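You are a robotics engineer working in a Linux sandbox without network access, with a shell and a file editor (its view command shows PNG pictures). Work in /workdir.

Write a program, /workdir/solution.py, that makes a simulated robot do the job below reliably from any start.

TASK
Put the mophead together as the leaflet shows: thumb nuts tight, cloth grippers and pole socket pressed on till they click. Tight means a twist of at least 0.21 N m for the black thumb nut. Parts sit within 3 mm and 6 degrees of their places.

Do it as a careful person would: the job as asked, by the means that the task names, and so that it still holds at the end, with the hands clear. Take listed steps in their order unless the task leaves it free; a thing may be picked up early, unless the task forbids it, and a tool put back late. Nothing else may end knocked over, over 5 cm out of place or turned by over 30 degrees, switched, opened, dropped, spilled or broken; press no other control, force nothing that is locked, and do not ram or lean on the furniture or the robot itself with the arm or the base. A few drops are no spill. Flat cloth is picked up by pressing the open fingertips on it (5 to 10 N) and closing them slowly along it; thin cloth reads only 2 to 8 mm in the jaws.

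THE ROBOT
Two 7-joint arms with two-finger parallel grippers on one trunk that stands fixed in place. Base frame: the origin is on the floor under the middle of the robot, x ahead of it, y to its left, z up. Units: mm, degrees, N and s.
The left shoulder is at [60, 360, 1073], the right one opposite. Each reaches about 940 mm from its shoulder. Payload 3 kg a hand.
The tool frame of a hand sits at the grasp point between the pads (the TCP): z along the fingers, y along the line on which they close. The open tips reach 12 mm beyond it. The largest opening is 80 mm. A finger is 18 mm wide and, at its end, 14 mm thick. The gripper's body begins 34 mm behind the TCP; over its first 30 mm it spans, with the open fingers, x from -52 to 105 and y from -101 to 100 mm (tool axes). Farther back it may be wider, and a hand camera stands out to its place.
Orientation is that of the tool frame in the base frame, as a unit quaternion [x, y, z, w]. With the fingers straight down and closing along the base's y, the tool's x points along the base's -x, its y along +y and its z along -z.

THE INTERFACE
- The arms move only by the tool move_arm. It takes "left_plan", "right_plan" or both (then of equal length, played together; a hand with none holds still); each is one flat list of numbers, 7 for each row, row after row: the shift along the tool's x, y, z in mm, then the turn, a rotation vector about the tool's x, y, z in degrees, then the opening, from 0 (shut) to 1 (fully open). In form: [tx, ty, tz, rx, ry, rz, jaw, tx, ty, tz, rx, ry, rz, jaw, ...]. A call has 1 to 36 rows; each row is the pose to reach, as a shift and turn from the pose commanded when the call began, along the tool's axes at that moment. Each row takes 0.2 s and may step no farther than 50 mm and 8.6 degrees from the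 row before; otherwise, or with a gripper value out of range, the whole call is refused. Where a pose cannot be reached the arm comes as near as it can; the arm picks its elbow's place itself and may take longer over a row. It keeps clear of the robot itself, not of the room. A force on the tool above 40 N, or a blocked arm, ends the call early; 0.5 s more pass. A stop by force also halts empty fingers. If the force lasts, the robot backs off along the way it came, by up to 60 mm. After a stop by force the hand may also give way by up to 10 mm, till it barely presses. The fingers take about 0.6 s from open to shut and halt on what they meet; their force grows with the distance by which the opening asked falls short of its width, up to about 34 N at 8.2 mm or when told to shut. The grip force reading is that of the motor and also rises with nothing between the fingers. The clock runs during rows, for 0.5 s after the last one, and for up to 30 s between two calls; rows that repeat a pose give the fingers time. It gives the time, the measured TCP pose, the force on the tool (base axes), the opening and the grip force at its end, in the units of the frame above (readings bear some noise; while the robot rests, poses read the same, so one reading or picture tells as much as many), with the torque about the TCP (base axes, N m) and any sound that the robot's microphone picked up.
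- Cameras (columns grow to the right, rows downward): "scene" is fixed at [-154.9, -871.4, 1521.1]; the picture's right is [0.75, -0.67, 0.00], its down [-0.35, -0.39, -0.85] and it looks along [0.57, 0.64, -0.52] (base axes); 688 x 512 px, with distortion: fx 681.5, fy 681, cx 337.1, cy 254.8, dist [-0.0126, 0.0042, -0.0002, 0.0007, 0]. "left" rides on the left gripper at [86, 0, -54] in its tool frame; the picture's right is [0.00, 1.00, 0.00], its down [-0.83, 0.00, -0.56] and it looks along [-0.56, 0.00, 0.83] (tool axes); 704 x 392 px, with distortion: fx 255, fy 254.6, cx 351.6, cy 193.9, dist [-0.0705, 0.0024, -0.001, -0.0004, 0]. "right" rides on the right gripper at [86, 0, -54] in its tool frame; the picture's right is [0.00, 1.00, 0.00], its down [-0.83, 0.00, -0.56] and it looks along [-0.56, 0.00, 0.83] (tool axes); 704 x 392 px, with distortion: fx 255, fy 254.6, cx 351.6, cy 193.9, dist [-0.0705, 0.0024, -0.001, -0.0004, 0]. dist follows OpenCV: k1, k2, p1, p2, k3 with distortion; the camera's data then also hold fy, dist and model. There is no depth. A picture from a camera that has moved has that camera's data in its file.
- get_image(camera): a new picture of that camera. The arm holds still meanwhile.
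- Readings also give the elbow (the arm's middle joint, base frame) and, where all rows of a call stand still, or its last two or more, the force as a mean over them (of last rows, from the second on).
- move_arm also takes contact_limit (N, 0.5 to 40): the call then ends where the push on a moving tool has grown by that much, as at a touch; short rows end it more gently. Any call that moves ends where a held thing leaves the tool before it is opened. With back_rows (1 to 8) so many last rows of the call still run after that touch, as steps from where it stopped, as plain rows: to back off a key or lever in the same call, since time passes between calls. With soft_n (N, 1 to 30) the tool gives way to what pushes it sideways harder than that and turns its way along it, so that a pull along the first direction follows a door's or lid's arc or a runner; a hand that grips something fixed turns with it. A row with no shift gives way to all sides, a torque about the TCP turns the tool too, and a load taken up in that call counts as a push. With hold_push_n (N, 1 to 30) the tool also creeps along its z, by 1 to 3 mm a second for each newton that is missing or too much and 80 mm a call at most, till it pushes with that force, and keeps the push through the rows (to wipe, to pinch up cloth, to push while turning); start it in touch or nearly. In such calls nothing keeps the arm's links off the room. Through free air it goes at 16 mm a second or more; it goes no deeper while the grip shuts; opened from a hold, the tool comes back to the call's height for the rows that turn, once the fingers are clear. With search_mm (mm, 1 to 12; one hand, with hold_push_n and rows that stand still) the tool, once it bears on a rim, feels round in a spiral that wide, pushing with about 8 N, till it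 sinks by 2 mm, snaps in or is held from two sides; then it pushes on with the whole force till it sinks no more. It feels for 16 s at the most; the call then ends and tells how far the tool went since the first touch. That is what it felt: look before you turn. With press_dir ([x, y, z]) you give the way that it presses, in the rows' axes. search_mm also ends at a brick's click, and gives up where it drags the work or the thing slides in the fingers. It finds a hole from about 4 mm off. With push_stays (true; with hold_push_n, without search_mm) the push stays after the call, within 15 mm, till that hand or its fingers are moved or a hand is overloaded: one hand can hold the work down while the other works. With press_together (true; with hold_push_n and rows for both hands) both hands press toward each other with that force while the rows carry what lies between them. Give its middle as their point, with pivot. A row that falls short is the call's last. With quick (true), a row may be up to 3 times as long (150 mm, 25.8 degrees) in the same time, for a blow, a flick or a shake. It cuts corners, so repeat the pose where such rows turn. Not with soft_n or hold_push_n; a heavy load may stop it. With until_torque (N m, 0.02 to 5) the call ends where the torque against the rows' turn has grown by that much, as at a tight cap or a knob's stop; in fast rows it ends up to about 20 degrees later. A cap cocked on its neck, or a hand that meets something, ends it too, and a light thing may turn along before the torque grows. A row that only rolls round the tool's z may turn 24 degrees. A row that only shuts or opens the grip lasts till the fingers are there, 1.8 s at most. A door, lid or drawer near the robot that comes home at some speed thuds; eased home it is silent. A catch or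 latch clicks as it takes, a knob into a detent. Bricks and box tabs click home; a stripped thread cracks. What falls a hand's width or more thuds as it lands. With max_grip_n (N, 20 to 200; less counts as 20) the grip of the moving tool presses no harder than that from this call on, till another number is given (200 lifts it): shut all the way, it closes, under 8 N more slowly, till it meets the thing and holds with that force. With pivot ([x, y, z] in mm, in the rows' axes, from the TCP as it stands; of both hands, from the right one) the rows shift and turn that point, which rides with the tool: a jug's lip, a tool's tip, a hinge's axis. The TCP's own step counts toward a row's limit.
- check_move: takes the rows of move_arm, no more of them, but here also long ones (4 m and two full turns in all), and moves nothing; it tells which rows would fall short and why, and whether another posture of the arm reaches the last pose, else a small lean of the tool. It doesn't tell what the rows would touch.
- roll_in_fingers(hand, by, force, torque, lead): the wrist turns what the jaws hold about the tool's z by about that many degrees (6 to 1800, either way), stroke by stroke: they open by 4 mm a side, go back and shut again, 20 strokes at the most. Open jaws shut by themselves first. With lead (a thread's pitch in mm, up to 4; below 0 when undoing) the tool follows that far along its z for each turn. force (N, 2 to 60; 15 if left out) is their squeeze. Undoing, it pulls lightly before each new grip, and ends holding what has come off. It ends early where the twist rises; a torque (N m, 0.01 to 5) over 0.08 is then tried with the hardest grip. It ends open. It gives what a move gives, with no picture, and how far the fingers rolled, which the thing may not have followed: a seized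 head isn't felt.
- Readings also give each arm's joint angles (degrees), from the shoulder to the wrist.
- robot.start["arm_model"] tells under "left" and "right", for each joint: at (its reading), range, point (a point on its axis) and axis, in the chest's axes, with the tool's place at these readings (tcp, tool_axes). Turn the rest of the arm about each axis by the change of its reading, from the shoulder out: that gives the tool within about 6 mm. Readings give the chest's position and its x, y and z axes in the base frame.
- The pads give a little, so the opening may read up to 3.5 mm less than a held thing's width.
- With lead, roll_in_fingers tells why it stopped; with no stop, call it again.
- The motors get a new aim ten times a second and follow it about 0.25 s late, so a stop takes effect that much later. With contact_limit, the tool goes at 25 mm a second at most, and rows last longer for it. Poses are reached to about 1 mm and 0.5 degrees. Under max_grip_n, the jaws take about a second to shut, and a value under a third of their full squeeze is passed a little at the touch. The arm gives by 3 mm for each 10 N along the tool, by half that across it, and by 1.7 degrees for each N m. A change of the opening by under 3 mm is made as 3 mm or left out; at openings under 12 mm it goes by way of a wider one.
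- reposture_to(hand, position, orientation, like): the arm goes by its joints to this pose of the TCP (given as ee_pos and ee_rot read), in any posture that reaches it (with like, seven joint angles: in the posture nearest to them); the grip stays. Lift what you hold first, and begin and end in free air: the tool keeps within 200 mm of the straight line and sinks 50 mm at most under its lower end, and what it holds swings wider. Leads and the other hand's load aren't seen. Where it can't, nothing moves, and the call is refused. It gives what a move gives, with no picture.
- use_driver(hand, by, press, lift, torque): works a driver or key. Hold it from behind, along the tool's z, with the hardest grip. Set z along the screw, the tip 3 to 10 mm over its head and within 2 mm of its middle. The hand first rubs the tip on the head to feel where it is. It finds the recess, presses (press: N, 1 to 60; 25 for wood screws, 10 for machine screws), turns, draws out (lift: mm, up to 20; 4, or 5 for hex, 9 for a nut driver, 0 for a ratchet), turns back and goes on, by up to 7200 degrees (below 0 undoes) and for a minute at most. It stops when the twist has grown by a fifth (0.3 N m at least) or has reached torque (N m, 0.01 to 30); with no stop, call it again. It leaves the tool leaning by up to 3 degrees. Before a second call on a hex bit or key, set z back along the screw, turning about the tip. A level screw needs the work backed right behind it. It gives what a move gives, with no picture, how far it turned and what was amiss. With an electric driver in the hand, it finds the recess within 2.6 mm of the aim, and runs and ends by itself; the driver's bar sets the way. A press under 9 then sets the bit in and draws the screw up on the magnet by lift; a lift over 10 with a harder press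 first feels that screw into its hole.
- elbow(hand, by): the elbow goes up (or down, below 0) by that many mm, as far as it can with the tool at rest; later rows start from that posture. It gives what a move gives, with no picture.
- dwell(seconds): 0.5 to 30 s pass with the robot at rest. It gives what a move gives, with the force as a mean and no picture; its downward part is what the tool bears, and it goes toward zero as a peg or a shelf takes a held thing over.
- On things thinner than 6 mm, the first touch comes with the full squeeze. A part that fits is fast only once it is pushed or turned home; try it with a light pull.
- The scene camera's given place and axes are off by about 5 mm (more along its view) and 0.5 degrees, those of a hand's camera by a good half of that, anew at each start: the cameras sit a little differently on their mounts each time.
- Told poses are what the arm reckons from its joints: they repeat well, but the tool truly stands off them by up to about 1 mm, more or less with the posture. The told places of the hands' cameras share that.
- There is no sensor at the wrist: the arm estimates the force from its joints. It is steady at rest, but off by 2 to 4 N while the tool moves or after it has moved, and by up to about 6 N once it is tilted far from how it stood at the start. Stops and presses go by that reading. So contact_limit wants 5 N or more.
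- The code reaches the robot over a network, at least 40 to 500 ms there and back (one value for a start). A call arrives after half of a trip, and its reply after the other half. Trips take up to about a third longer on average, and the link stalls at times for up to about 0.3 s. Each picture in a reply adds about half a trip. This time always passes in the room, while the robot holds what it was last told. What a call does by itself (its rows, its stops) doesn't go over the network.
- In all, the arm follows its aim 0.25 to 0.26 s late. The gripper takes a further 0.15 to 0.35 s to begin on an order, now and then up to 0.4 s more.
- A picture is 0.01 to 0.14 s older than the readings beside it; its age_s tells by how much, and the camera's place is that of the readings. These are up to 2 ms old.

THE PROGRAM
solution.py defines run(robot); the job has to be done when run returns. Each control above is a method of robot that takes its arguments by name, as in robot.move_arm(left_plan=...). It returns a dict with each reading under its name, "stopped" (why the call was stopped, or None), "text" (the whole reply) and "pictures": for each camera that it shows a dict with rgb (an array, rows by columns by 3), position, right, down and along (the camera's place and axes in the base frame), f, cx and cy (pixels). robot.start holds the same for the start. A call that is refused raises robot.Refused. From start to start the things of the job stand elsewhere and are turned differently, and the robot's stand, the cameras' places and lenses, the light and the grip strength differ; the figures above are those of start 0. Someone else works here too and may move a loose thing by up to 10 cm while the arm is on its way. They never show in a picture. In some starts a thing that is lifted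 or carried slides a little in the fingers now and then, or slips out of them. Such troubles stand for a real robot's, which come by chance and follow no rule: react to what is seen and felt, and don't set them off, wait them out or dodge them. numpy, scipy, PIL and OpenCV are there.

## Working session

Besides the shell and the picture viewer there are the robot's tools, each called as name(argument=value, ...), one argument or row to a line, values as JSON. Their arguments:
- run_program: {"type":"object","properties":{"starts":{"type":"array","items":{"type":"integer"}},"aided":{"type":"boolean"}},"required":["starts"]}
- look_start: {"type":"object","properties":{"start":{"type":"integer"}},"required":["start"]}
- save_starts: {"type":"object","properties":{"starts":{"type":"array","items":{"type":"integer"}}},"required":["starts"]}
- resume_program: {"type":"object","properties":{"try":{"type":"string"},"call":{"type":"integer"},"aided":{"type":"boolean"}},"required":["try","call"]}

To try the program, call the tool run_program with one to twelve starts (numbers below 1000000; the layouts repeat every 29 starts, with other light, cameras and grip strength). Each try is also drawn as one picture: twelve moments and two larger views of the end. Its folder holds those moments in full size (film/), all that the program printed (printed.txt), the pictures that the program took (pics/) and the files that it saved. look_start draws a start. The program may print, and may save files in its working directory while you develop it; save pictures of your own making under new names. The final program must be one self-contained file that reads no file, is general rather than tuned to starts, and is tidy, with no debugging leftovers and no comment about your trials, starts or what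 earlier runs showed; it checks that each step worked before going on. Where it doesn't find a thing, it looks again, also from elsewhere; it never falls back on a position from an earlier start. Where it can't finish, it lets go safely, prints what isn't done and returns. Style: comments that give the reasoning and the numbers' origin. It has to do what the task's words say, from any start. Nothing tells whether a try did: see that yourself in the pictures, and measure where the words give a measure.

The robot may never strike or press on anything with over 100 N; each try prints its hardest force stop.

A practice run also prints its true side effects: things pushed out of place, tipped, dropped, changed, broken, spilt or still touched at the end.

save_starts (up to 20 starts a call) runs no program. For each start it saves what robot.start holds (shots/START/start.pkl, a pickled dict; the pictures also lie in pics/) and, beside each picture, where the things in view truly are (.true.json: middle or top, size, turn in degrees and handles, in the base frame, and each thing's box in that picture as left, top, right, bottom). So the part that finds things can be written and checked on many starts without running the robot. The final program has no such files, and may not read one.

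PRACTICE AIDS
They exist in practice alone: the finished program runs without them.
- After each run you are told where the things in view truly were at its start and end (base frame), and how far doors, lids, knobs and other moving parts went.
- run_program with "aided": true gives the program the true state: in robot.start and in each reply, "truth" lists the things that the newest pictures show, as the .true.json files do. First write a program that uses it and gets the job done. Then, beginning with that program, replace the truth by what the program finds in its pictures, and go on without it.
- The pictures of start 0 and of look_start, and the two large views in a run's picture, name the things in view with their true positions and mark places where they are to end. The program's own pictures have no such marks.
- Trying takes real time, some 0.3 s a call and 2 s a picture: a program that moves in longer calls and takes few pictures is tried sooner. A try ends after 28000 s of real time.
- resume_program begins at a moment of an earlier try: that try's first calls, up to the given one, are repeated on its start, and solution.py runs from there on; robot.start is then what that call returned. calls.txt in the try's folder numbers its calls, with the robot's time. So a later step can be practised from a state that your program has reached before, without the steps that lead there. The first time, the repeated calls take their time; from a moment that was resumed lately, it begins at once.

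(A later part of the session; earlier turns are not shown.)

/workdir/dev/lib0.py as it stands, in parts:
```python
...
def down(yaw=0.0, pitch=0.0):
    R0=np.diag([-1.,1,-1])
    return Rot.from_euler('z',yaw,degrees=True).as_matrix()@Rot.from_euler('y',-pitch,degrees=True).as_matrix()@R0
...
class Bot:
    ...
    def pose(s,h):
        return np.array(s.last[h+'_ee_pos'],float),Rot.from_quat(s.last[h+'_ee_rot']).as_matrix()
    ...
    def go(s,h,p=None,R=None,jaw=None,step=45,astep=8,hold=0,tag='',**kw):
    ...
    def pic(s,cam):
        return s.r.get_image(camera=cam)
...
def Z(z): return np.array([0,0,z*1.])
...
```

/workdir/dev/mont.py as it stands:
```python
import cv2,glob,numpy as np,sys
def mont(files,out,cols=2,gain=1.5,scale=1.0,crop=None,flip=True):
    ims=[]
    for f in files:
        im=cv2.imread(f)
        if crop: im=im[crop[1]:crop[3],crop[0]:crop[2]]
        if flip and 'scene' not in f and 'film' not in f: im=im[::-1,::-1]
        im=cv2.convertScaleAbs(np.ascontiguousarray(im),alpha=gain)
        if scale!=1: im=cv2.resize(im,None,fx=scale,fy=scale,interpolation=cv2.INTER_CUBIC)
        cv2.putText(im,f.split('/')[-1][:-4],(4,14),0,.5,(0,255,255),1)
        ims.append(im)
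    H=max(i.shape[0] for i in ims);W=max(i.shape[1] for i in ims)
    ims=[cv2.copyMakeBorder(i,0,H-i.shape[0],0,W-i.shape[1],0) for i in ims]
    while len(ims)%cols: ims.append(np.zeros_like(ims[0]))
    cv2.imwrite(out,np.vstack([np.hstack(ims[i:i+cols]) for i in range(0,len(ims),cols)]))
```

resume_program(
  try="013_start0",
  call=266,
  aided=true,
)

```text
start 0: the program ran to its end; ended at 515 s after 19 calls; force stops 0; side effects: none; picture: runs/014_start0/film.png
truly, at the start (base frame, mm): mop frame middle [603.0, -53.0, 764.0], turned -92.0 degrees; swivel post middle [662.0, 137.0, 768.0], turned -131.0 degrees; keeper plate middle [465.0, -43.0, 756.0], turned -93.0 degrees; yellow marker ring middle [687.0, -255.0, 746.0], turned -149.0 degrees; pole socket middle [553.0, -245.0, 754.0], turned -173.0 degrees; black thumb nut middle [408.0, -55.0, 746.0], turned -4.0 degrees; black thumb nut middle [399.0, -200.0, 746.0], turned 49.0 degrees; cloth gripper middle [567.0, 191.0, 748.0], turned -66.0 degrees; cloth gripper middle [459.0, 93.0, 748.0], turned -115.0 degrees; cloth gripper middle [506.0, 253.0, 748.0], turned -97.0 degrees; cloth gripper middle [404.0, 112.0, 748.0], turned -9.0 degrees; new filter middle [650.0, 290.0, 770.0], turned -90.0 degrees; wooden rest middle [465.0, -43.0, 746.0], turned -93.0 degrees; vacuum motor unit middle [730.0, 400.0, 808.0], turned -90.0 degrees; scrap tray middle [760.0, 255.0, 755.0], turned -90.0 degrees; mophead leaflet middle [837.0, -63.0, 873.0], turned -88.0 degrees
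truly, at the end (base frame, mm): mop frame middle [598.0, -62.0, 764.0], turned -91.0 degrees; keeper plate middle [598.0, -61.0, 773.0], turned -91.0 degrees; yellow marker ring middle [599.0, -61.0, 783.0], turned -61.0 degrees; pole socket middle [599.0, -61.0, 825.0], turned -90.0 degrees; black thumb nut middle [408.0, -55.0, 746.0], turned -4.0 degrees; black thumb nut middle [598.0, -110.0, 783.0], turned 37.0 degrees; cloth gripper middle [626.0, 41.0, 756.0], turned -65.0 degrees; cloth gripper middle [623.0, -165.0, 756.0], turned -113.0 degrees; cloth gripper middle [574.0, 41.0, 756.0], turned -96.0 degrees; cloth gripper middle [571.0, -165.0, 757.0], turned -12.0 degrees; wooden rest middle [465.0, -43.0, 746.0], turned -93.0 degrees; new filter middle [650.0, 290.0, 770.0], turned -90.0 degrees; mophead leaflet middle [837.0, -63.0, 873.0], turned -88.0 degrees; scrap tray middle [760.0, 255.0, 755.0], turned -90.0 degrees; vacuum motor unit middle [730.0, 400.0, 808.0], turned -90.0 degrees; crevice nozzle middle [880.0, 220.0, 762.0], turned -90.0 degrees
-3.0] M [0.12, 0.06, 0.21] w 26.9 33.9 ['the right tool went since the first touch: [0.3, 0.1, -8.9]', 'heard: snap', 'stopped in row 4 (right hand): it sank and bears again, or is held from two sides; the commanded pose is now the measured one']
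    {'name': 'swivel post', 'centre': [599.0, -62.0, 783.0], 'size': [49.0, 26.0, 56.0], 'yaw': -91.0, 'tilt': 0, 'foot_top_z': [755.0, 811.0]}
    {'name': 'pole socket', 'centre': [599.0, -61.0, 825.0], 'size': [28.0, 28.0, 70.0], 'yaw': -90.0, 'tilt': 0, 'foot_top_z': [790.0, 860.0]}
time: 507.6
left_ee_pos: [559.7, 170.3, 880.5]
left_ee_rot: [0.766, 0.643, -0.002, -0.001]
left_ft_force: [-0.4, 1.0, -2.4]
left_mean force: [-0.22, 0.55, -1.8]
left_moment: [-0.12, -0.02, -0.12]
left_width: 80.1
left_grip_force: 0.1
left_joint angles: [22.7, 15.0, -1.8, 130.4, 1.0, 34.8, -80.0]
left_elbow: [209.9, 299.9, 1356.9]
right_ee_pos: [598.8, -63.2, 846.8]
right_ee_rot: [0.501, 0.499, 0.5, -0.5]
right_ft_force: [1.1, 1.2, -3.0]
right_mean force: [0.84, 0.0, 7.32]
right_moment: [0.12, 0.06, 0.21]
right_width: 26.9
right_grip_force: 33.9
right_joint angles: [-6.1, 45.7, 17.6, 111.8, 91.0, 76.0, 23.2]
right_elbow: [342.0, -364.9, 1238.1]
right joints allow a turn about the tool's z of: [90.0, -230.0]
the right tool went since the first touch: [0.3, 0.1, -8.9]
chest position: [-0.1, 0.1, 1073.0]
chest axes: [[1.0, 0.0, 0.0], [0.0, 1.0, 0.0], [0.0, 0.0, 1.0]]
heard: snap
stopped in row 4 (right hand): it sank and bears again, or is held from two sides; the commanded pose is now the measured one
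push t 510.5 [599.1 -62.5 841.8] err [ 0.3  0.7 -5. ] [ 0.69 -0.23  0.23] F [-1.2, -2.1, 26.8] M [0.01, 0.21, 0.36] w 26.9 33.9 []
    {'name': 'swivel post', 'centre': [599.0, -61.0, 783.0], 'size': [49.0, 26.0, 56.0], 'yaw': -91.0, 'tilt': 0, 'foot_top_z': [755.0, 811.0]}
    {'name': 'pole socket', 'centre': [599.0, -61.0, 825.0], 'size': [28.0, 28.0, 70.0], 'yaw': -90.0, 'tilt': 1, 'foot_top_z': [789.0, 860.0]}
 t 513.3 [598.9 -62.5 841.9] err [-0.2  0.   0.1] [0. 0. 0.] F [2.4, 1.4, -2.5] M [0.03, 0.01, 0.28] w 47.8 0.0 []
 t 514.5 [ 598.5 -102.5  861.3] err [ -0.6   0.  -10.5] [-0.69  0.12 -0.34] F [4.2, 0.3, -1.5] M [0.0, 0.15, 0.38] w 47.8 0.0 []
    {'name': 'swivel post', 'centre': [599.0, -61.0, 783.0], 'size': [49.0, 26.0, 56.0], 'yaw': -91.0, 'tilt': 0, 'foot_top_z': [755.0, 811.0]}
    {'name': 'pole socket', 'centre': [599.0, -61.0, 825.0], 'size': [28.0, 28.0, 70.0], 'yaw': -90.0, 'tilt': 0, 'foot_top_z': [790.0, 860.0]}
```

```bash
cd /workdir; head -30 runs/014_start0/printed.txt | cut -c1-260; python3 -c "
import sys;sys.path.insert(0,'dev')
from mont import *
fs=sorted(glob.glob('runs/014_start0/pics/*.png'))
print(fs)
mont([f for f in fs if 'scene' not in f][-8:],'pics/a.png',cols=2,gain=1.2)
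"
```

```text
 t 498.7 [560.  170.4 880.2] err [0.  0.4 0.2] [-0.06  0.25  0.18] F [-1.0, 0.3, -0.7] M [-0.13, 0.09, -0.15] w 80.1 0.0 []
      swivel post [598.0, -62.0, 783.0] -90.0 0 [755.0, 811.0]
      pole socket [598.0, -60.0, 866.0] -90.0 1 [831.0, 902.0]
 t 500.5 [597.9 -63.8 876.2] err [-0.   0.  -0.2] [ 0.11 -0.   -0.34] F [2.3, 1.1, -2.0] M [0.01, 0.17, 0.3] w 26.9 33.6 []
    {'name': 'swivel post', 'centre': [598.0, -62.0, 783.0], 'size': [49.0, 26.0, 56.0], 'yaw': -90.0, 'tilt': 0, 'foot_top_z': [755.0, 811.0]}
    {'name': 'pole socket', 'centre': [598.0, -62.0, 854.0], 'size': [28.0, 28.0, 70.0], 'yaw': -90.0, 'tilt': 0, 'foot_top_z': [819.0, 889.0]}
touch t 503.7 [598.2 -63.9 858.5] err [ 0.3 -0.1 14.1] [ 0.   -0.   -0.23] F [2.1, 0.6, -4.8] M [0.09, 0.1, 0.34] w 26.9 33.4 ["stopped in row 12 (right hand): the force on the tool changed by as much as was asked; the commanded pose now lies on the row's line
    {'name': 'swivel post', 'centre': [598.0, -62.0, 783.0], 'size': [49.0, 26.0, 56.0], 'yaw': -90.0, 'tilt': 0, 'foot_top_z': [755.0, 811.0]}
    {'name': 'pole socket', 'centre': [598.0, -62.0, 836.0], 'size': [28.0, 28.0, 70.0], 'yaw': -90.0, 'tilt': 0, 'foot_top_z': [801.0, 872.0]}
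push t 507.6 [598.8 -63.2 846.8] err [  0.6   0.7 -11.7] [0.   0.11 0.11] F [1.1, 1.2, -3.0] M [0.12, 0.06, 0.21] w 26.9 33.9 ['the right tool went since the first touch: [0.3, 0.1, -8.9]', 'heard: snap', 'stopped in row 4 (right hand): it sank and bears again
    {'name': 'swivel post', 'centre': [599.0, -62.0, 783.0], 'size': [49.0, 26.0, 56.0], 'yaw': -91.0, 'tilt': 0, 'foot_top_z': [755.0, 811.0]}
    {'name': 'pole socket', 'centre': [599.0, -61.0, 825.0], 'size': [28.0, 28.0, 70.0], 'yaw': -90.0, 'tilt': 0, 'foot_top_z': [790.0, 860.0]}
time: 507.6
left_ee_pos: [559.7, 170.3, 880.5]
left_ee_rot: [0.766, 0.643, -0.002, -0.001]
left_ft_force: [-0.4, 1.0, -2.4]
left_mean force: [-0.22, 0.55, -1.8]
left_moment: [-0.12, -0.02, -0.12]
left_width: 80.1
left_grip_force: 0.1
left_joint angles: [22.7, 15.0, -1.8, 130.4, 1.0, 34.8, -80.0]
left_elbow: [209.9, 299.9, 1356.9]
right_ee_pos: [598.8, -63.2, 846.8]
right_ee_rot: [0.501, 0.499, 0.5, -0.5]
right_ft_force: [1.1, 1.2, -3.0]
right_mean force: [0.84, 0.0, 7.32]
right_moment: [0.12, 0.06, 0.21]
right_width: 26.9
right_grip_force: 33.9
right_joint angles: [-6.1, 45.7, 17.6, 111.8, 91.0, 76.0, 23.2]
['runs/014_start0/pics/314_left.png', 'runs/014_start0/pics/315_left.png', 'runs/014_start0/pics/316_right.png', 'runs/014_start0/pics/318_right.png', 'runs/014_start0/pics/320_right.png', 'runs/014_start0/pics/321_left.png', 'runs/014_start0/pics/323_right.png', 'runs/014_start0/pics/324_left.png', 'runs/014_start0/pics/326_right.png', 'runs/014_start0/pics/327_left.png', 'runs/014_start0/pics/330_right.png', 'runs/014_start0/pics/331_left.png']
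```

View /workdir/pics/a.png

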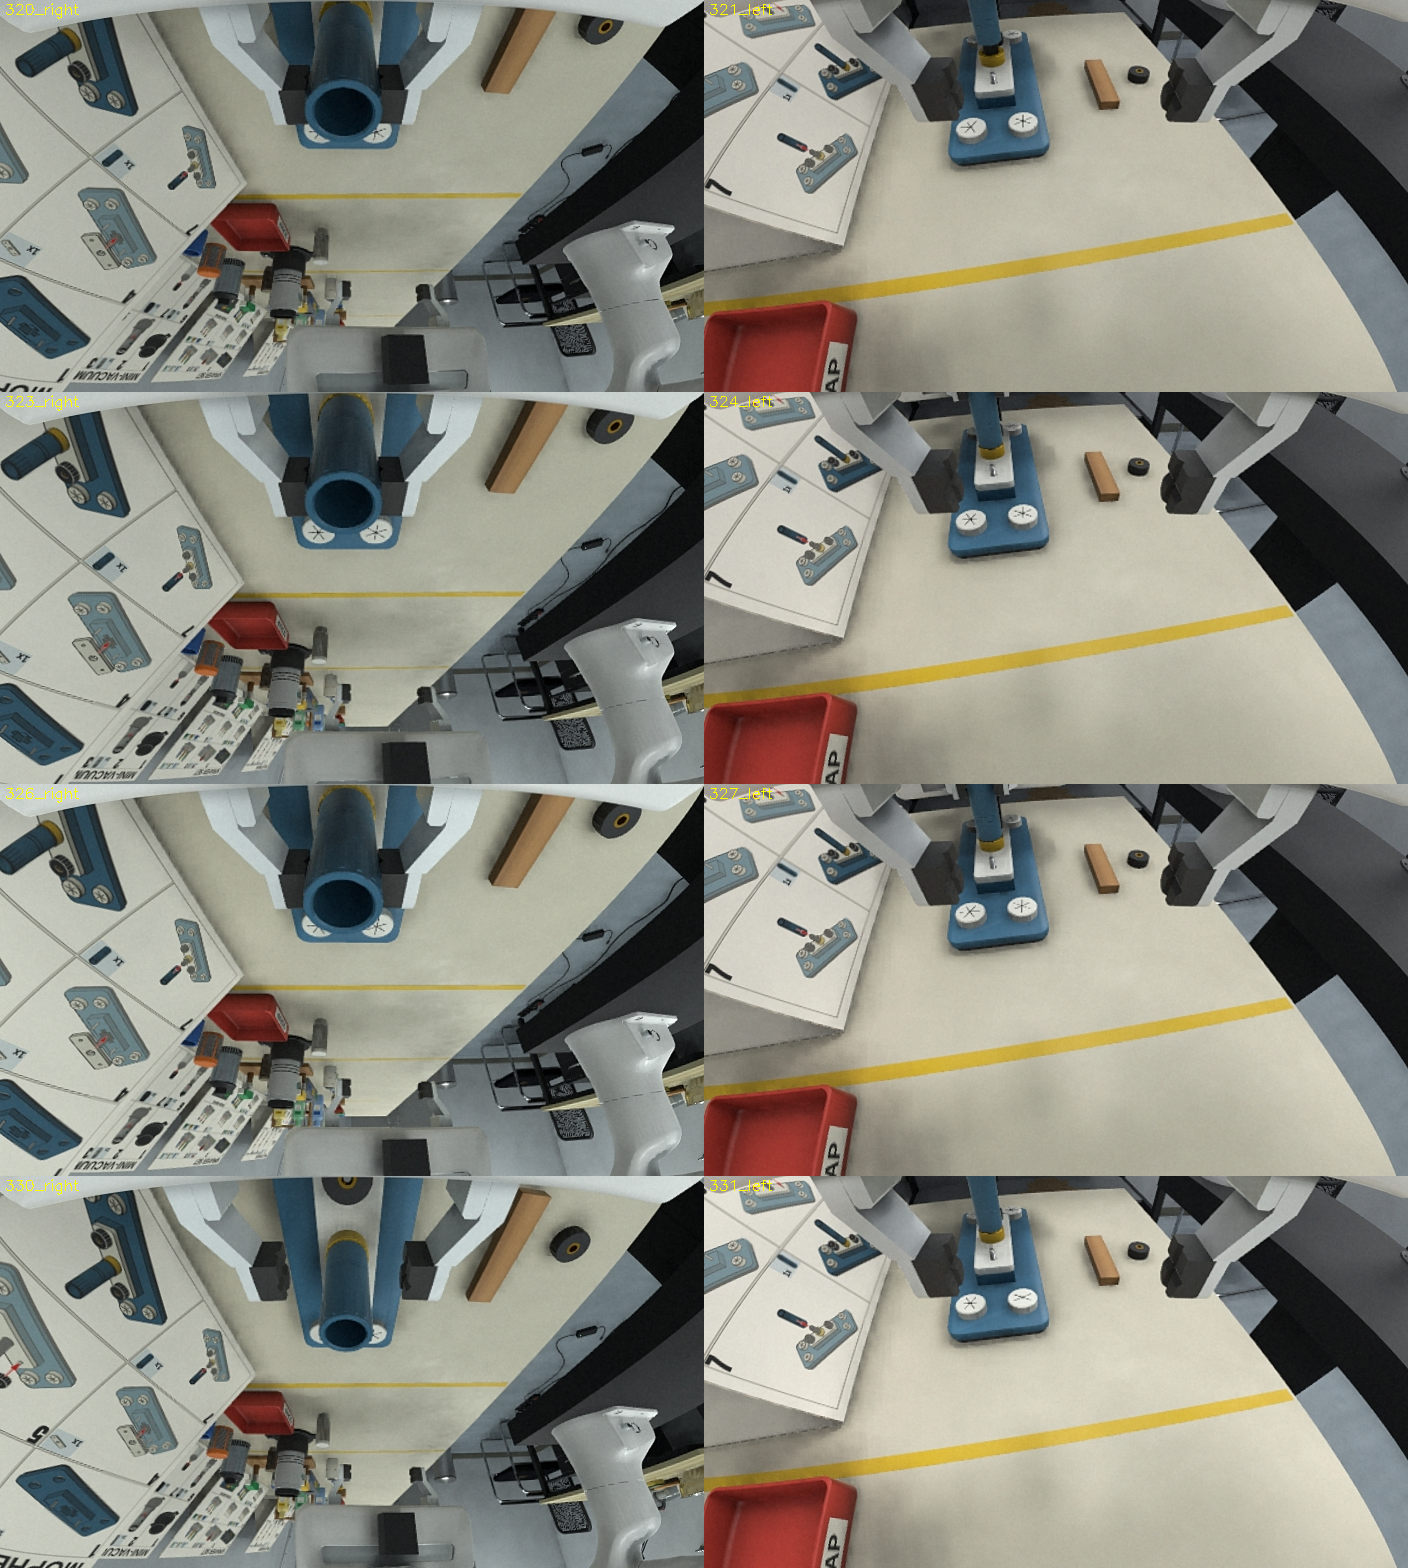

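```bash
cd /workdir; python3 -c "
import pickle,numpy as np
for s in range(29):
    d=pickle.load(open(f'shots/{s}/start.pkl','rb'))
    if s==0:
        print(d.keys())
        for h in ('left','right'):
            print(h,d['arm_model'][h])
        print({k:(v if k!='rgb' else v.shape) for k,v in d['pictures']['left'].items()})
    print(s,d['left_ee_pos'],d['left_ee_rot'],d['right_ee_pos'],d['right_ee_rot'],d['chest position'],d['pictures']['left']['f'],d['pictures']['right']['f'],d['pictures']['left']['rgb'].shape)
"
```

```text
dict_keys(['stopped', 'text', 'time', 'left_ee_pos', 'left_ee_rot', 'left_ft_force', 'left_moment', 'left_width', 'left_grip_force', 'left_joint angles', 'left_elbow', 'right_ee_pos', 'right_ee_rot', 'right_ft_force', 'right_moment', 'right_width', 'right_grip_force', 'right_joint angles', 'right_elbow', 'chest position', 'chest axes', 'pictures', 'arm_model'])
left {'at': [13.46, -12.58, 6.24, 137.03, 1.63, 55.55, 18.68], 'range': [[-164.0, 164.0], [-99.0, 99.0], [-164.0, 164.0], [6.0, 174.0], [-164.0, 164.0], [-33.0, 179.0], [-209.0, 119.0]], 'point': [[60.0, 360.0, 0.0], [60.0, 360.0, 0.0], [-6.9, 376.0, 308.4], [68.8, 348.7, 326.3], [412.2, 230.5, 176.7], [412.2, 230.5, 176.7], [495.5, 202.5, 69.6]], 'axis': [[0.0, 0.0, -1.0], [0.2327, 0.9725, 0.0], [0.2118, -0.0507, -0.976], [0.3345, 0.9421, 0.0237], [-0.781, 0.263, 0.5665], [0.3193, 0.9476, 0.0002], [0.0008, -0.0005, 1.0]], 'slides': [False, False, False, False, False, False, False], 'tcp': [495.4, 202.5, -30.4], 'tool_axes': [[-1.0, -0.0009, 0.0008], [-0.0009, 1.0, 0.0005], [-0.0008, 0.0005, -1.0]]}
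right {'at': [1.27, -1.63, 1.39, 129.94, 0.07, 51.71, 2.58], 'range': [[-164.0, 164.0], [-99.0, 99.0], [-164.0, 164.0], [6.0, 174.0], [-164.0, 164.0], [-33.0, 179.0], [-209.0, 119.0]], 'point': [[60.0, -360.0, 0.0], [60.0, -360.0, 0.0], [51.0, -360.2, 315.9], [133.4, -356.4, 318.2], [485.5, -340.2, 144.9], [485.5, -340.2, 144.9], [573.3, -336.2, 37.9]], 'axis': [[0.0, 0.0, 1.0], [-0.0221, 0.9998, 0.0], [-0.0284, -0.0006, 0.9996], [-0.0463, 0.9989, -0.0007], [0.7838, 0.0359, -0.62], [-0.0455, 0.999, 0.0003], [-0.0004, 0.0002, -1.0]], 'slides': [False, False, False, False, False, False, False], 'tcp': [573.3, -336.1, -62.1], 'tool_axes': [[-1.0, -0.0005, 0.0004], [-0.0005, 1.0, 0.0002], [-0.0004, 0.0002, -1.0]]}
{'position': array([ 409.5,  202.5, 1097.3]), 'right': array([-1.e-04,  1.e+00,  2.e-03]), 'down': array([ 0.8268, -0.0011,  0.5624]), 'along': array([ 0.5624,  0.0017, -0.8268]), 'f': 255.0, 'cx': 351.6, 'cy': 193.9, 'fy': 254.6, 'dist': array([-0.0705,  0.0024, -0.001 , -0.0004,  0.    ]), 'model': 'radial', 'age_s': 0.02, 'rgb': (392, 704, 3)}
0 [495.3, 202.7, 1042.5] [-0.001, 1.0, 0.0, 0.0] [573.3, -335.8, 1011.0] [0.0, 1.0, 0.0, 0.0] [-0.1, 0.1, 1073.0] 255.0 255.0 (392, 704, 3)
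1 [409.7, 323.6, 1015.4] [-0.001, 1.0, -0.001, -0.001] [521.4, -137.6, 1049.3] [0.0, 1.0, 0.0, 0.0] [-0.0, -0.0, 1073.0] 255.0 255.0 (392, 704, 3)
2 [547.9, 385.5, 1066.0] [0.0, 1.0, -0.001, 0.001] [680.7, -137.1, 993.9] [0.0, 1.0, 0.0, 0.0] [0.1, 0.1, 1073.0] 255.0 255.0 (392, 704, 3)
3 [657.1, 182.4, 980.3] [-0.002, 1.0, -0.001, 0.0] [642.7, -271.5, 979.6] [0.0, 1.0, 0.0, 0.0] [0.0, 0.1, 1072.9] 255.0 255.0 (392, 704, 3)
4 [516.7, 196.5, 1076.3] [0.0, 1.0, 0.0, 0.0] [637.3, -213.0, 1069.5] [0.0, 1.0, 0.0, 0.0] [-0.1, -0.0, 1073.0] 255.0 255.0 (392, 704, 3)
5 [638.8, 123.4, 1026.0] [0.0, 1.0, 0.0, 0.0] [468.6, -318.9, 1087.5] [0.0, 1.0, 0.0, 0.0] [-0.1, -0.0, 1073.1] 255.0 255.0 (392, 704, 3)
6 [525.4, 179.7, 1083.2] [0.0, 1.0, 0.0, 0.0] [586.7, -285.5, 999.4] [0.0, 1.0, 0.0, 0.0] [-0.0, 0.1, 1073.1] 255.0 255.0 (392, 704, 3)
7 [620.5, 239.5, 1047.5] [0.0, 1.0, 0.0, 0.0] [591.0, -253.8, 1014.2] [0.0, 1.0, 0.0, 0.0] [0.1, 0.1, 1073.1] 255.0 255.0 (392, 704, 3)
8 [578.1, 172.3, 1000.0] [0.001, 1.0, 0.0, 0.0] [614.6, -280.7, 1079.9] [0.0, 1.0, 0.0, 0.0] [0.0, -0.0, 1073.0] 255.0 255.0 (392, 704, 3)
9 [478.5, 80.3, 1031.7] [0.0, 1.0, 0.0, 0.0] [488.4, -349.8, 1030.2] [0.002, 1.0, 0.0, 0.0] [0.0, -0.0, 1073.0] 255.0 255.0 (392, 704, 3)
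10 [552.7, 241.4, 1036.1] [0.0, 1.0, 0.0, 0.0] [487.2, -268.4, 1050.0] [-0.001, 1.0, 0.0, 0.0] [-0.0, -0.0, 1072.8] 255.0 255.0 (392, 704, 3)
11 [619.5, 41.3, 1064.2] [-0.001, 1.0, 0.0, 0.0] [514.2, -318.7, 1027.6] [-0.001, 1.0, 0.0, 0.0] [-0.1, -0.1, 1073.0] 255.0 255.0 (392, 704, 3)
12 [497.1, 199.2, 1035.4] [0.0, 1.0, 0.0, -0.001] [615.2, -284.6, 1003.4] [0.0, 1.0, 0.0, 0.0] [-0.1, 0.0, 1073.0] 255.0 255.0 (392, 704, 3)
13 [527.8, 37.3, 1013.3] [0.0, 1.0, 0.0, 0.0] [546.6, -414.7, 1021.1] [0.0, 1.0, 0.0, 0.0] [0.1, 0.1, 1073.1] 255.0 255.0 (392, 704, 3)
14 [569.7, 256.4, 1024.8] [-0.001, 1.0, 0.0, 0.0] [614.5, -317.6, 1047.3] [-0.001, 1.0, 0.0, 0.0] [-0.0, -0.2, 1072.9] 255.0 255.0 (392, 704, 3)
15 [563.8, 239.0, 1073.8] [0.001, 1.0, 0.0, 0.0] [450.5, -290.2, 1082.4] [0.0, 1.0, 0.0, 0.0] [-0.1, -0.2, 1073.2] 255.0 255.0 (392, 704, 3)
16 [473.7, 218.3, 1056.5] [0.0, 1.0, 0.0, 0.001] [630.7, -222.8, 1010.0] [0.0, 1.0, 0.0, 0.0] [0.0, -0.2, 1073.1] 255.0 255.0 (392, 704, 3)
17 [505.8, 283.2, 1037.9] [0.0, 1.0, 0.001, 0.0] [601.5, -172.3, 1007.0] [0.0, 1.0, 0.0, 0.0] [-0.1, 0.2, 1073.0] 255.0 255.0 (392, 704, 3)
18 [431.2, 284.2, 980.5] [0.0, 1.0, 0.0, 0.0] [525.0, -149.9, 1044.5] [-0.001, 1.0, 0.0, 0.001] [0.1, 0.1, 1073.0] 255.0 255.0 (392, 704, 3)
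19 [537.9, 287.3, 1041.8] [-0.002, 1.0, 0.0, 0.0] [548.4, -171.6, 983.4] [-0.001, 1.0, 0.0, 0.0] [0.0, 0.0, 1073.1] 255.0 255.0 (392, 704, 3)
20 [509.1, 178.2, 1059.6] [-0.001, 1.0, -0.001, -0.001] [616.4, -284.9, 1061.6] [-0.001, 1.0, 0.001, -0.001] [0.1, -0.0, 1073.2] 255.0 255.0 (392, 704, 3)
21 [523.7, 246.7, 990.3] [-0.001, 1.0, 0.0, -0.001] [469.7, -262.3, 1082.6] [0.0, 1.0, 0.0, 0.0] [0.2, -0.1, 1073.1] 255.0 255.0 (392, 704, 3)
22 [515.9, 134.7, 1022.9] [-0.003, 1.0, -0.001, -0.001] [599.5, -332.7, 1070.9] [-0.001, 1.0, 0.0, 0.0] [0.0, 0.1, 1073.2] 255.0 255.0 (392, 704, 3)
23 [498.6, 321.0, 1014.1] [0.0, 1.0, 0.0, 0.0] [566.6, -235.3, 981.0] [-0.001, 1.0, 0.0, 0.0] [-0.1, -0.0, 1073.0] 255.0 255.0 (392, 704, 3)
24 [577.0, 378.5, 1036.6] [0.0, 1.0, 0.0, 0.0] [524.2, -86.4, 1028.9] [0.0, 1.0, 0.0, 0.0] [0.1, -0.1, 1073.1] 255.0 255.0 (392, 704, 3)
25 [584.6, 187.7, 985.4] [-0.001, 1.0, 0.0, 0.001] [484.3, -288.1, 979.5] [-0.002, 1.0, -0.001, 0.0] [-0.0, -0.2, 1073.1] 255.0 255.0 (392, 704, 3)
26 [593.7, 350.3, 1001.8] [-0.001, 1.0, 0.0, 0.0] [539.1, -124.5, 1024.8] [0.002, 1.0, 0.002, 0.001] [0.0, 0.0, 1073.1] 255.0 255.0 (392, 704, 3)
27 [647.9, 137.3, 1002.6] [0.0, 1.0, 0.0, 0.0] [532.7, -304.5, 1038.6] [0.0, 1.0, 0.001, 0.0] [-0.0, 0.1, 1073.1] 255.0 255.0 (392, 704, 3)
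28 [408.9, 33.5, 1089.0] [0.0, 1.0, 0.0, 0.0] [402.1, -346.1, 1072.6] [0.0, 1.0, 0.001, 0.0] [0.0, -0.1, 1073.0] 255.0 255.0 (392, 704, 3)
```

```bash
cd /workdir; tail -3 runs/014_start0/calls.txt; cp dev/lib0.py solution.py; cat >> solution.py <<'EOF'
def run(robot):
    b=Bot(robot); b.show=lambda *a:None
    b.jaw['right']=.6
    b.go('right',b.cmd['right'][0]+[0,-80,100],hold=1)
    b.go('right',[500,-350,1000],down(-40,-40));b.go('right',[450,-500,1000],down())
    h='left'; S=np.array([599,-61,0.])
    def probe(yaw,tx,ty,lo,jaw=.55):
        R=down(yaw); p=S-R@np.array([tx,ty,0.])
        b.go(h,np.r_[b.cmd[h][0][:2],890],jaw=jaw)
        b.go(h,p+Z(890),R); b.go(h,p+Z(860),hold=1)
        r=b.go(h,p+Z(lo),step=3,contact_limit=6)
        print('tool xy',tx,ty,'jaw',jaw,'underside',round(860-b.pose(h)[0][2],1),'hit' if r['stopped'] else 'free')
    for d in (28,35,42,49,56): probe(0,-(d+14),0,775)
    for d in (35,50,65,80,95,108): probe(90,d+14,0,795)
    for l in (12,20,30,45): probe(90,90,l+14,792)
    for d in (45,60,75,90,98,106): probe(0,0,-(d+14),795)
    for d in (60,75): probe(0,0,-(d+14),795,1)
    b.go(h,np.r_[b.cmd[h][0][:2],950])
    b.go(h,[480,60,950],down(0),jaw=.55)
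    b.go('right',[480,-130,900],down(-90,-70),jaw=1);b.pic('right')
    b.go(h,[480,60,950],down(-90),jaw=.55);b.pic('right')
    b.go(h,[480,60,950],down(90),jaw=1);b.pic('right');b.pic('scene')
EOF
```

```text
283 514.5 s move_arm
284 514.7 s get_image
285 515.0 s get_image
```

resume_program(
  try="014_start0",
  call=284,
)

```text
start 0: the program ran to its end; ended at 716 s after 104 calls; force stops 0; side effects: none; picture: runs/015_start0/film.png
truly, at the start (base frame, mm): mop frame middle [603.0, -53.0, 764.0], turned -92.0 degrees; swivel post middle [662.0, 137.0, 768.0], turned -131.0 degrees; keeper plate middle [465.0, -43.0, 756.0], turned -93.0 degrees; yellow marker ring middle [687.0, -255.0, 746.0], turned -149.0 degrees; pole socket middle [553.0, -245.0, 754.0], turned -173.0 degrees; black thumb nut middle [408.0, -55.0, 746.0], turned -4.0 degrees; black thumb nut middle [399.0, -200.0, 746.0], turned 49.0 degrees; cloth gripper middle [567.0, 191.0, 748.0], turned -66.0 degrees; cloth gripper middle [459.0, 93.0, 748.0], turned -115.0 degrees; cloth gripper middle [506.0, 253.0, 748.0], turned -97.0 degrees; cloth gripper middle [404.0, 112.0, 748.0], turned -9.0 degrees; new filter middle [650.0, 290.0, 770.0], turned -90.0 degrees; wooden rest middle [465.0, -43.0, 746.0], turned -93.0 degrees; vacuum motor unit middle [730.0, 400.0, 808.0], turned -90.0 degrees; scrap tray middle [760.0, 255.0, 755.0], turned -90.0 degrees; mophead leaflet middle [837.0, -63.0, 873.0], turned -88.0 degrees
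truly, at the end (base frame, mm): mop frame middle [599.0, -62.0, 764.0], turned -91.0 degrees; swivel post middle [599.0, -62.0, 783.0], turned -91.0 degrees; keeper plate middle [598.0, -61.0, 773.0], turned -91.0 degrees; yellow marker ring middle [599.0, -62.0, 783.0], turned -61.0 degrees; pole socket middle [599.0, -62.0, 825.0], turned -90.0 degrees; black thumb nut middle [408.0, -55.0, 746.0], turned -4.0 degrees; black thumb nut middle [598.0, -110.0, 783.0], turned 37.0 degrees; cloth gripper middle [626.0, 41.0, 756.0], turned -65.0 degrees; cloth gripper middle [623.0, -165.0, 756.0], turned -113.0 degrees; cloth gripper middle [574.0, 41.0, 756.0], turned -96.0 degrees; cloth gripper middle [571.0, -165.0, 757.0], turned -12.0 degrees; wooden rest middle [465.0, -43.0, 746.0], turned -93.0 degrees; new filter middle [650.0, 290.0, 770.0], turned -90.0 degrees; mophead leaflet middle [837.0, -63.0, 873.0], turned -88.0 degrees; scrap tray middle [760.0, 255.0, 755.0], turned -90.0 degrees; vacuum motor unit middle [730.0, 400.0, 808.0], turned -90.0 degrees
tool xy -42 0 jaw 0.55 underside 45.6 hit
tool xy -49 0 jaw 0.55 underside 45.7 hit
tool xy -56 0 jaw 0.55 underside 45.7 hit
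tool xy -63 0 jaw 0.55 underside 45.2 hit
tool xy -70 0 jaw 0.55 underside 84.6 free
tool xy 49 0 jaw 0.55 underside 65.2 free
tool xy 64 0 jaw 0.55 underside 62.8 free
tool xy 79 0 jaw 0.55 underside 52.5 hit
tool xy 94 0 jaw 0.55 underside 49.2 hit
tool xy 109 0 jaw 0.55 underside 49.8 hit
tool xy 122 0 jaw 0.55 underside 65.2 free
tool xy 90 26 jaw 0.55 underside 53.3 hit
tool xy 90 34 jaw 0.55 underside 68.4 free
tool xy 90 44 jaw 0.55 underside 68.1 free
tool xy 90 59 jaw 0.55 underside 68.0 free
tool xy 0 -59 jaw 0.55 underside 34.7 hit
tool xy 0 -74 jaw 0.55 underside 34.5 hit
tool xy 0 -89 jaw 0.55 underside 34.9 hit
tool xy 0 -104 jaw 0.55 underside 34.6 hit
tool xy 0 -112 jaw 0.55 underside 42.5 hit
tool xy 0 -120 jaw 0.55 underside 64.5 free
tool xy 0 -74 jaw 1 underside 18.4 hit
tool xy 0 -89 jaw 1 underside 34.8 hit
```

```bash
cd /workdir; python3 -c "
import sys;sys.path.insert(0,'dev')
from mont import *
fs=sorted(glob.glob('runs/015_start0/pics/*.png'))
print(fs)
ims=[cv2.convertScaleAbs(cv2.imread(f),alpha=1.2) for f in fs[-4:]]
ims=[cv2.copyMakeBorder(i,0,512-i.shape[0],0,704-i.shape[1],0) for i in ims]
cv2.imwrite('pics/a.png',np.vstack([np.hstack(ims[:2]),np.hstack(ims[2:])]))
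"
```

```text
['runs/015_start0/pics/331_right.png', 'runs/015_start0/pics/436_right.png', 'runs/015_start0/pics/438_right.png', 'runs/015_start0/pics/440_right.png', 'runs/015_start0/pics/441_scene.png']
```

View /workdir/pics/a.png

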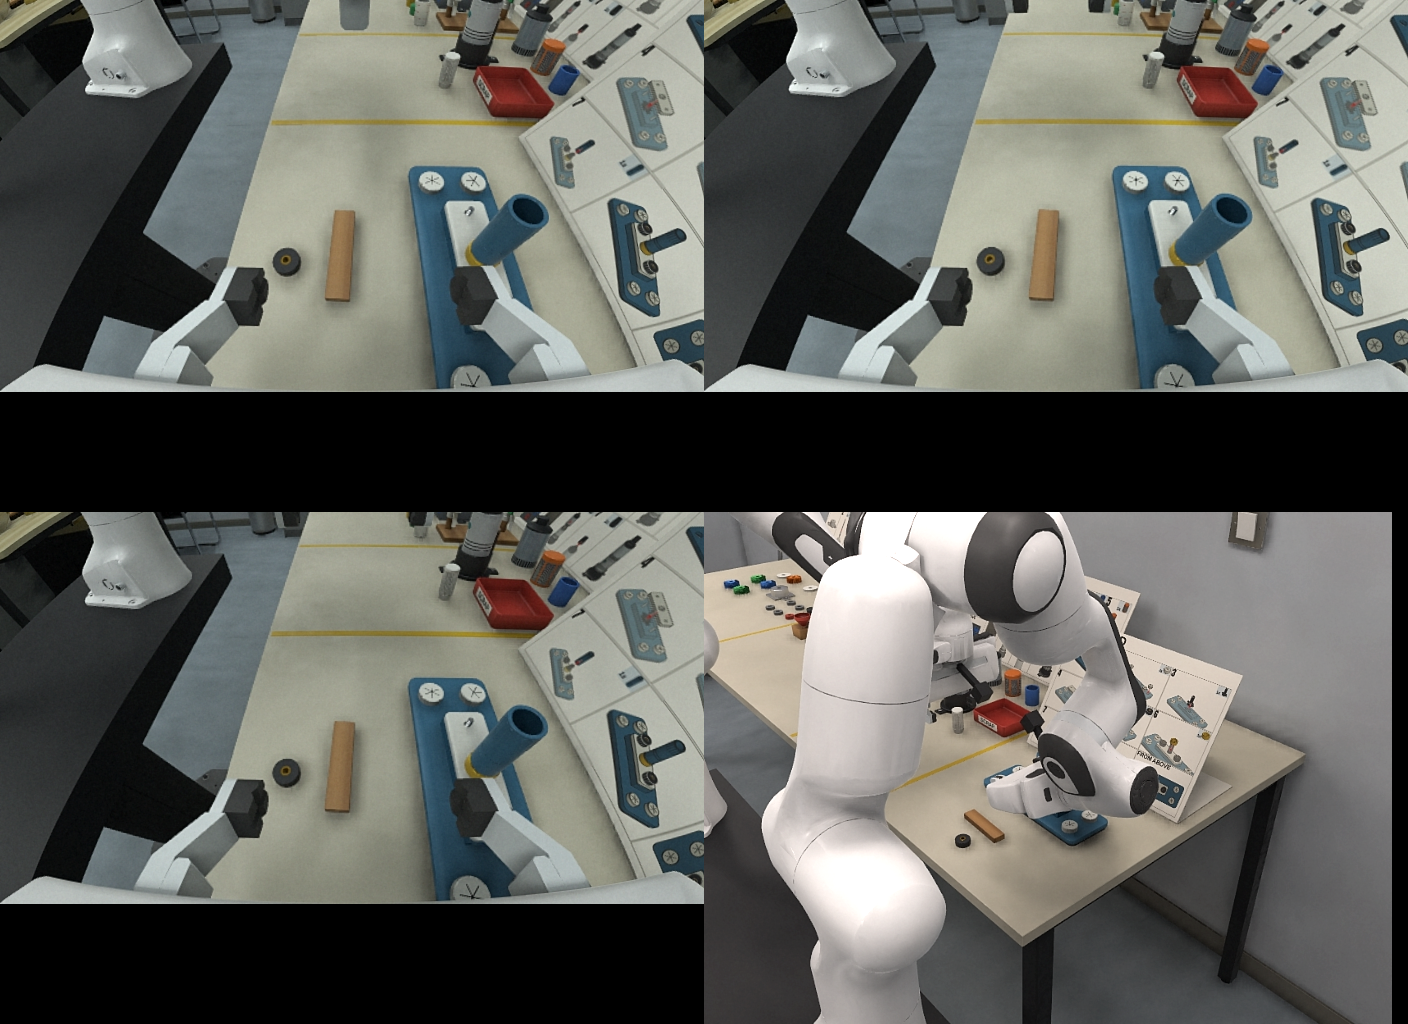

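```bash
cd /workdir; df -h . | tail -1; cp dev/lib0.py solution.py; cat >> solution.py <<'EOF'
def run(robot):
    b=Bot(robot); b.show=lambda *a:None
    log=[];T={}
    def pic(h,tag):
        r=b.pic(h)
        log.append(dict(tag=tag,hand=h,pos=b.last[h+'_ee_pos'],rot=b.last[h+'_ee_rot'],width=b.last[h+'_width'],truth=r['truth']))
        for t in r['truth']: T[(t['name'],tuple(t['centre']))]=t
    def cam(h,c,yaw,pitch):
        R=down(yaw,pitch); b.go(h,np.array(c)-R@[86,0,-54],R,hold=1)
        e=np.linalg.norm(b.pose(h)[0]-b.cmd[h][0])
        if e>3: print('short',h,c,e)
    cam('left',[400,220,1060],0,-34);pic('left','survey')
    cam('right',[400,-180,1060],0,-34);pic('right','survey')
    cam('left',[590,220,1070],0,-18);pic('left','survey')
    cam('right',[590,-180,1070],0,-18);pic('right','survey')
    F=np.array([t for t in T.values() if t['name']=='mop frame'][0]['centre'][:2]+[0.])
    parts=[t for t in T.values() if t['name'] in('swivel post','keeper plate','yellow marker ring','pole socket','black thumb nut','cloth gripper')]
    for h,o,s in (('left','right',1),('right','left',-1)):
        b.go(o,[400,-s*520,1040],down(),jaw=1)
        b.jaw[h]=1
        cam(h,F+[0,0,970],0,-30);pic(h,'calib')
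        b.go(h,F+[10,0,860],down(45),hold=1);pic(h,'calib')
        b.go(h,F+[10,0,860],down(-45),hold=1);pic(h,'calib')
        b.go(h,F+[20,0,845],down(0),hold=1);pic(h,'calib')
        seen=set()
        for t in parts:
            c=np.array(t['centre'][:2]+[0.])
            if (c[1]-F[1])*s<=0 or t['name'] in seen: continue
            seen.add(t['name'])
            yaw=0;jaw=.55
            if t['name']=='keeper plate': yaw=(t['yaw']+90)%180-90; yaw=yaw if abs(yaw)>45 and yaw*s<0 else yaw-s*180; jaw=.75
            if t['name']=='pole socket': yaw=(t['yaw']+90)%180-90
            b.go(h,c+Z(855 if t['name']=='swivel post' else 830),down(yaw),jaw=jaw,hold=1);pic(h,t['name'])
            b.go(h,c+Z(860),down(0))
        b.go(h,[400,s*520,1040],down(),jaw=1)
    pickle.dump(log,open('log.pkl','wb'))
EOF
```

```text
/dev/vda        252G  1.6G   80G   2% /
```

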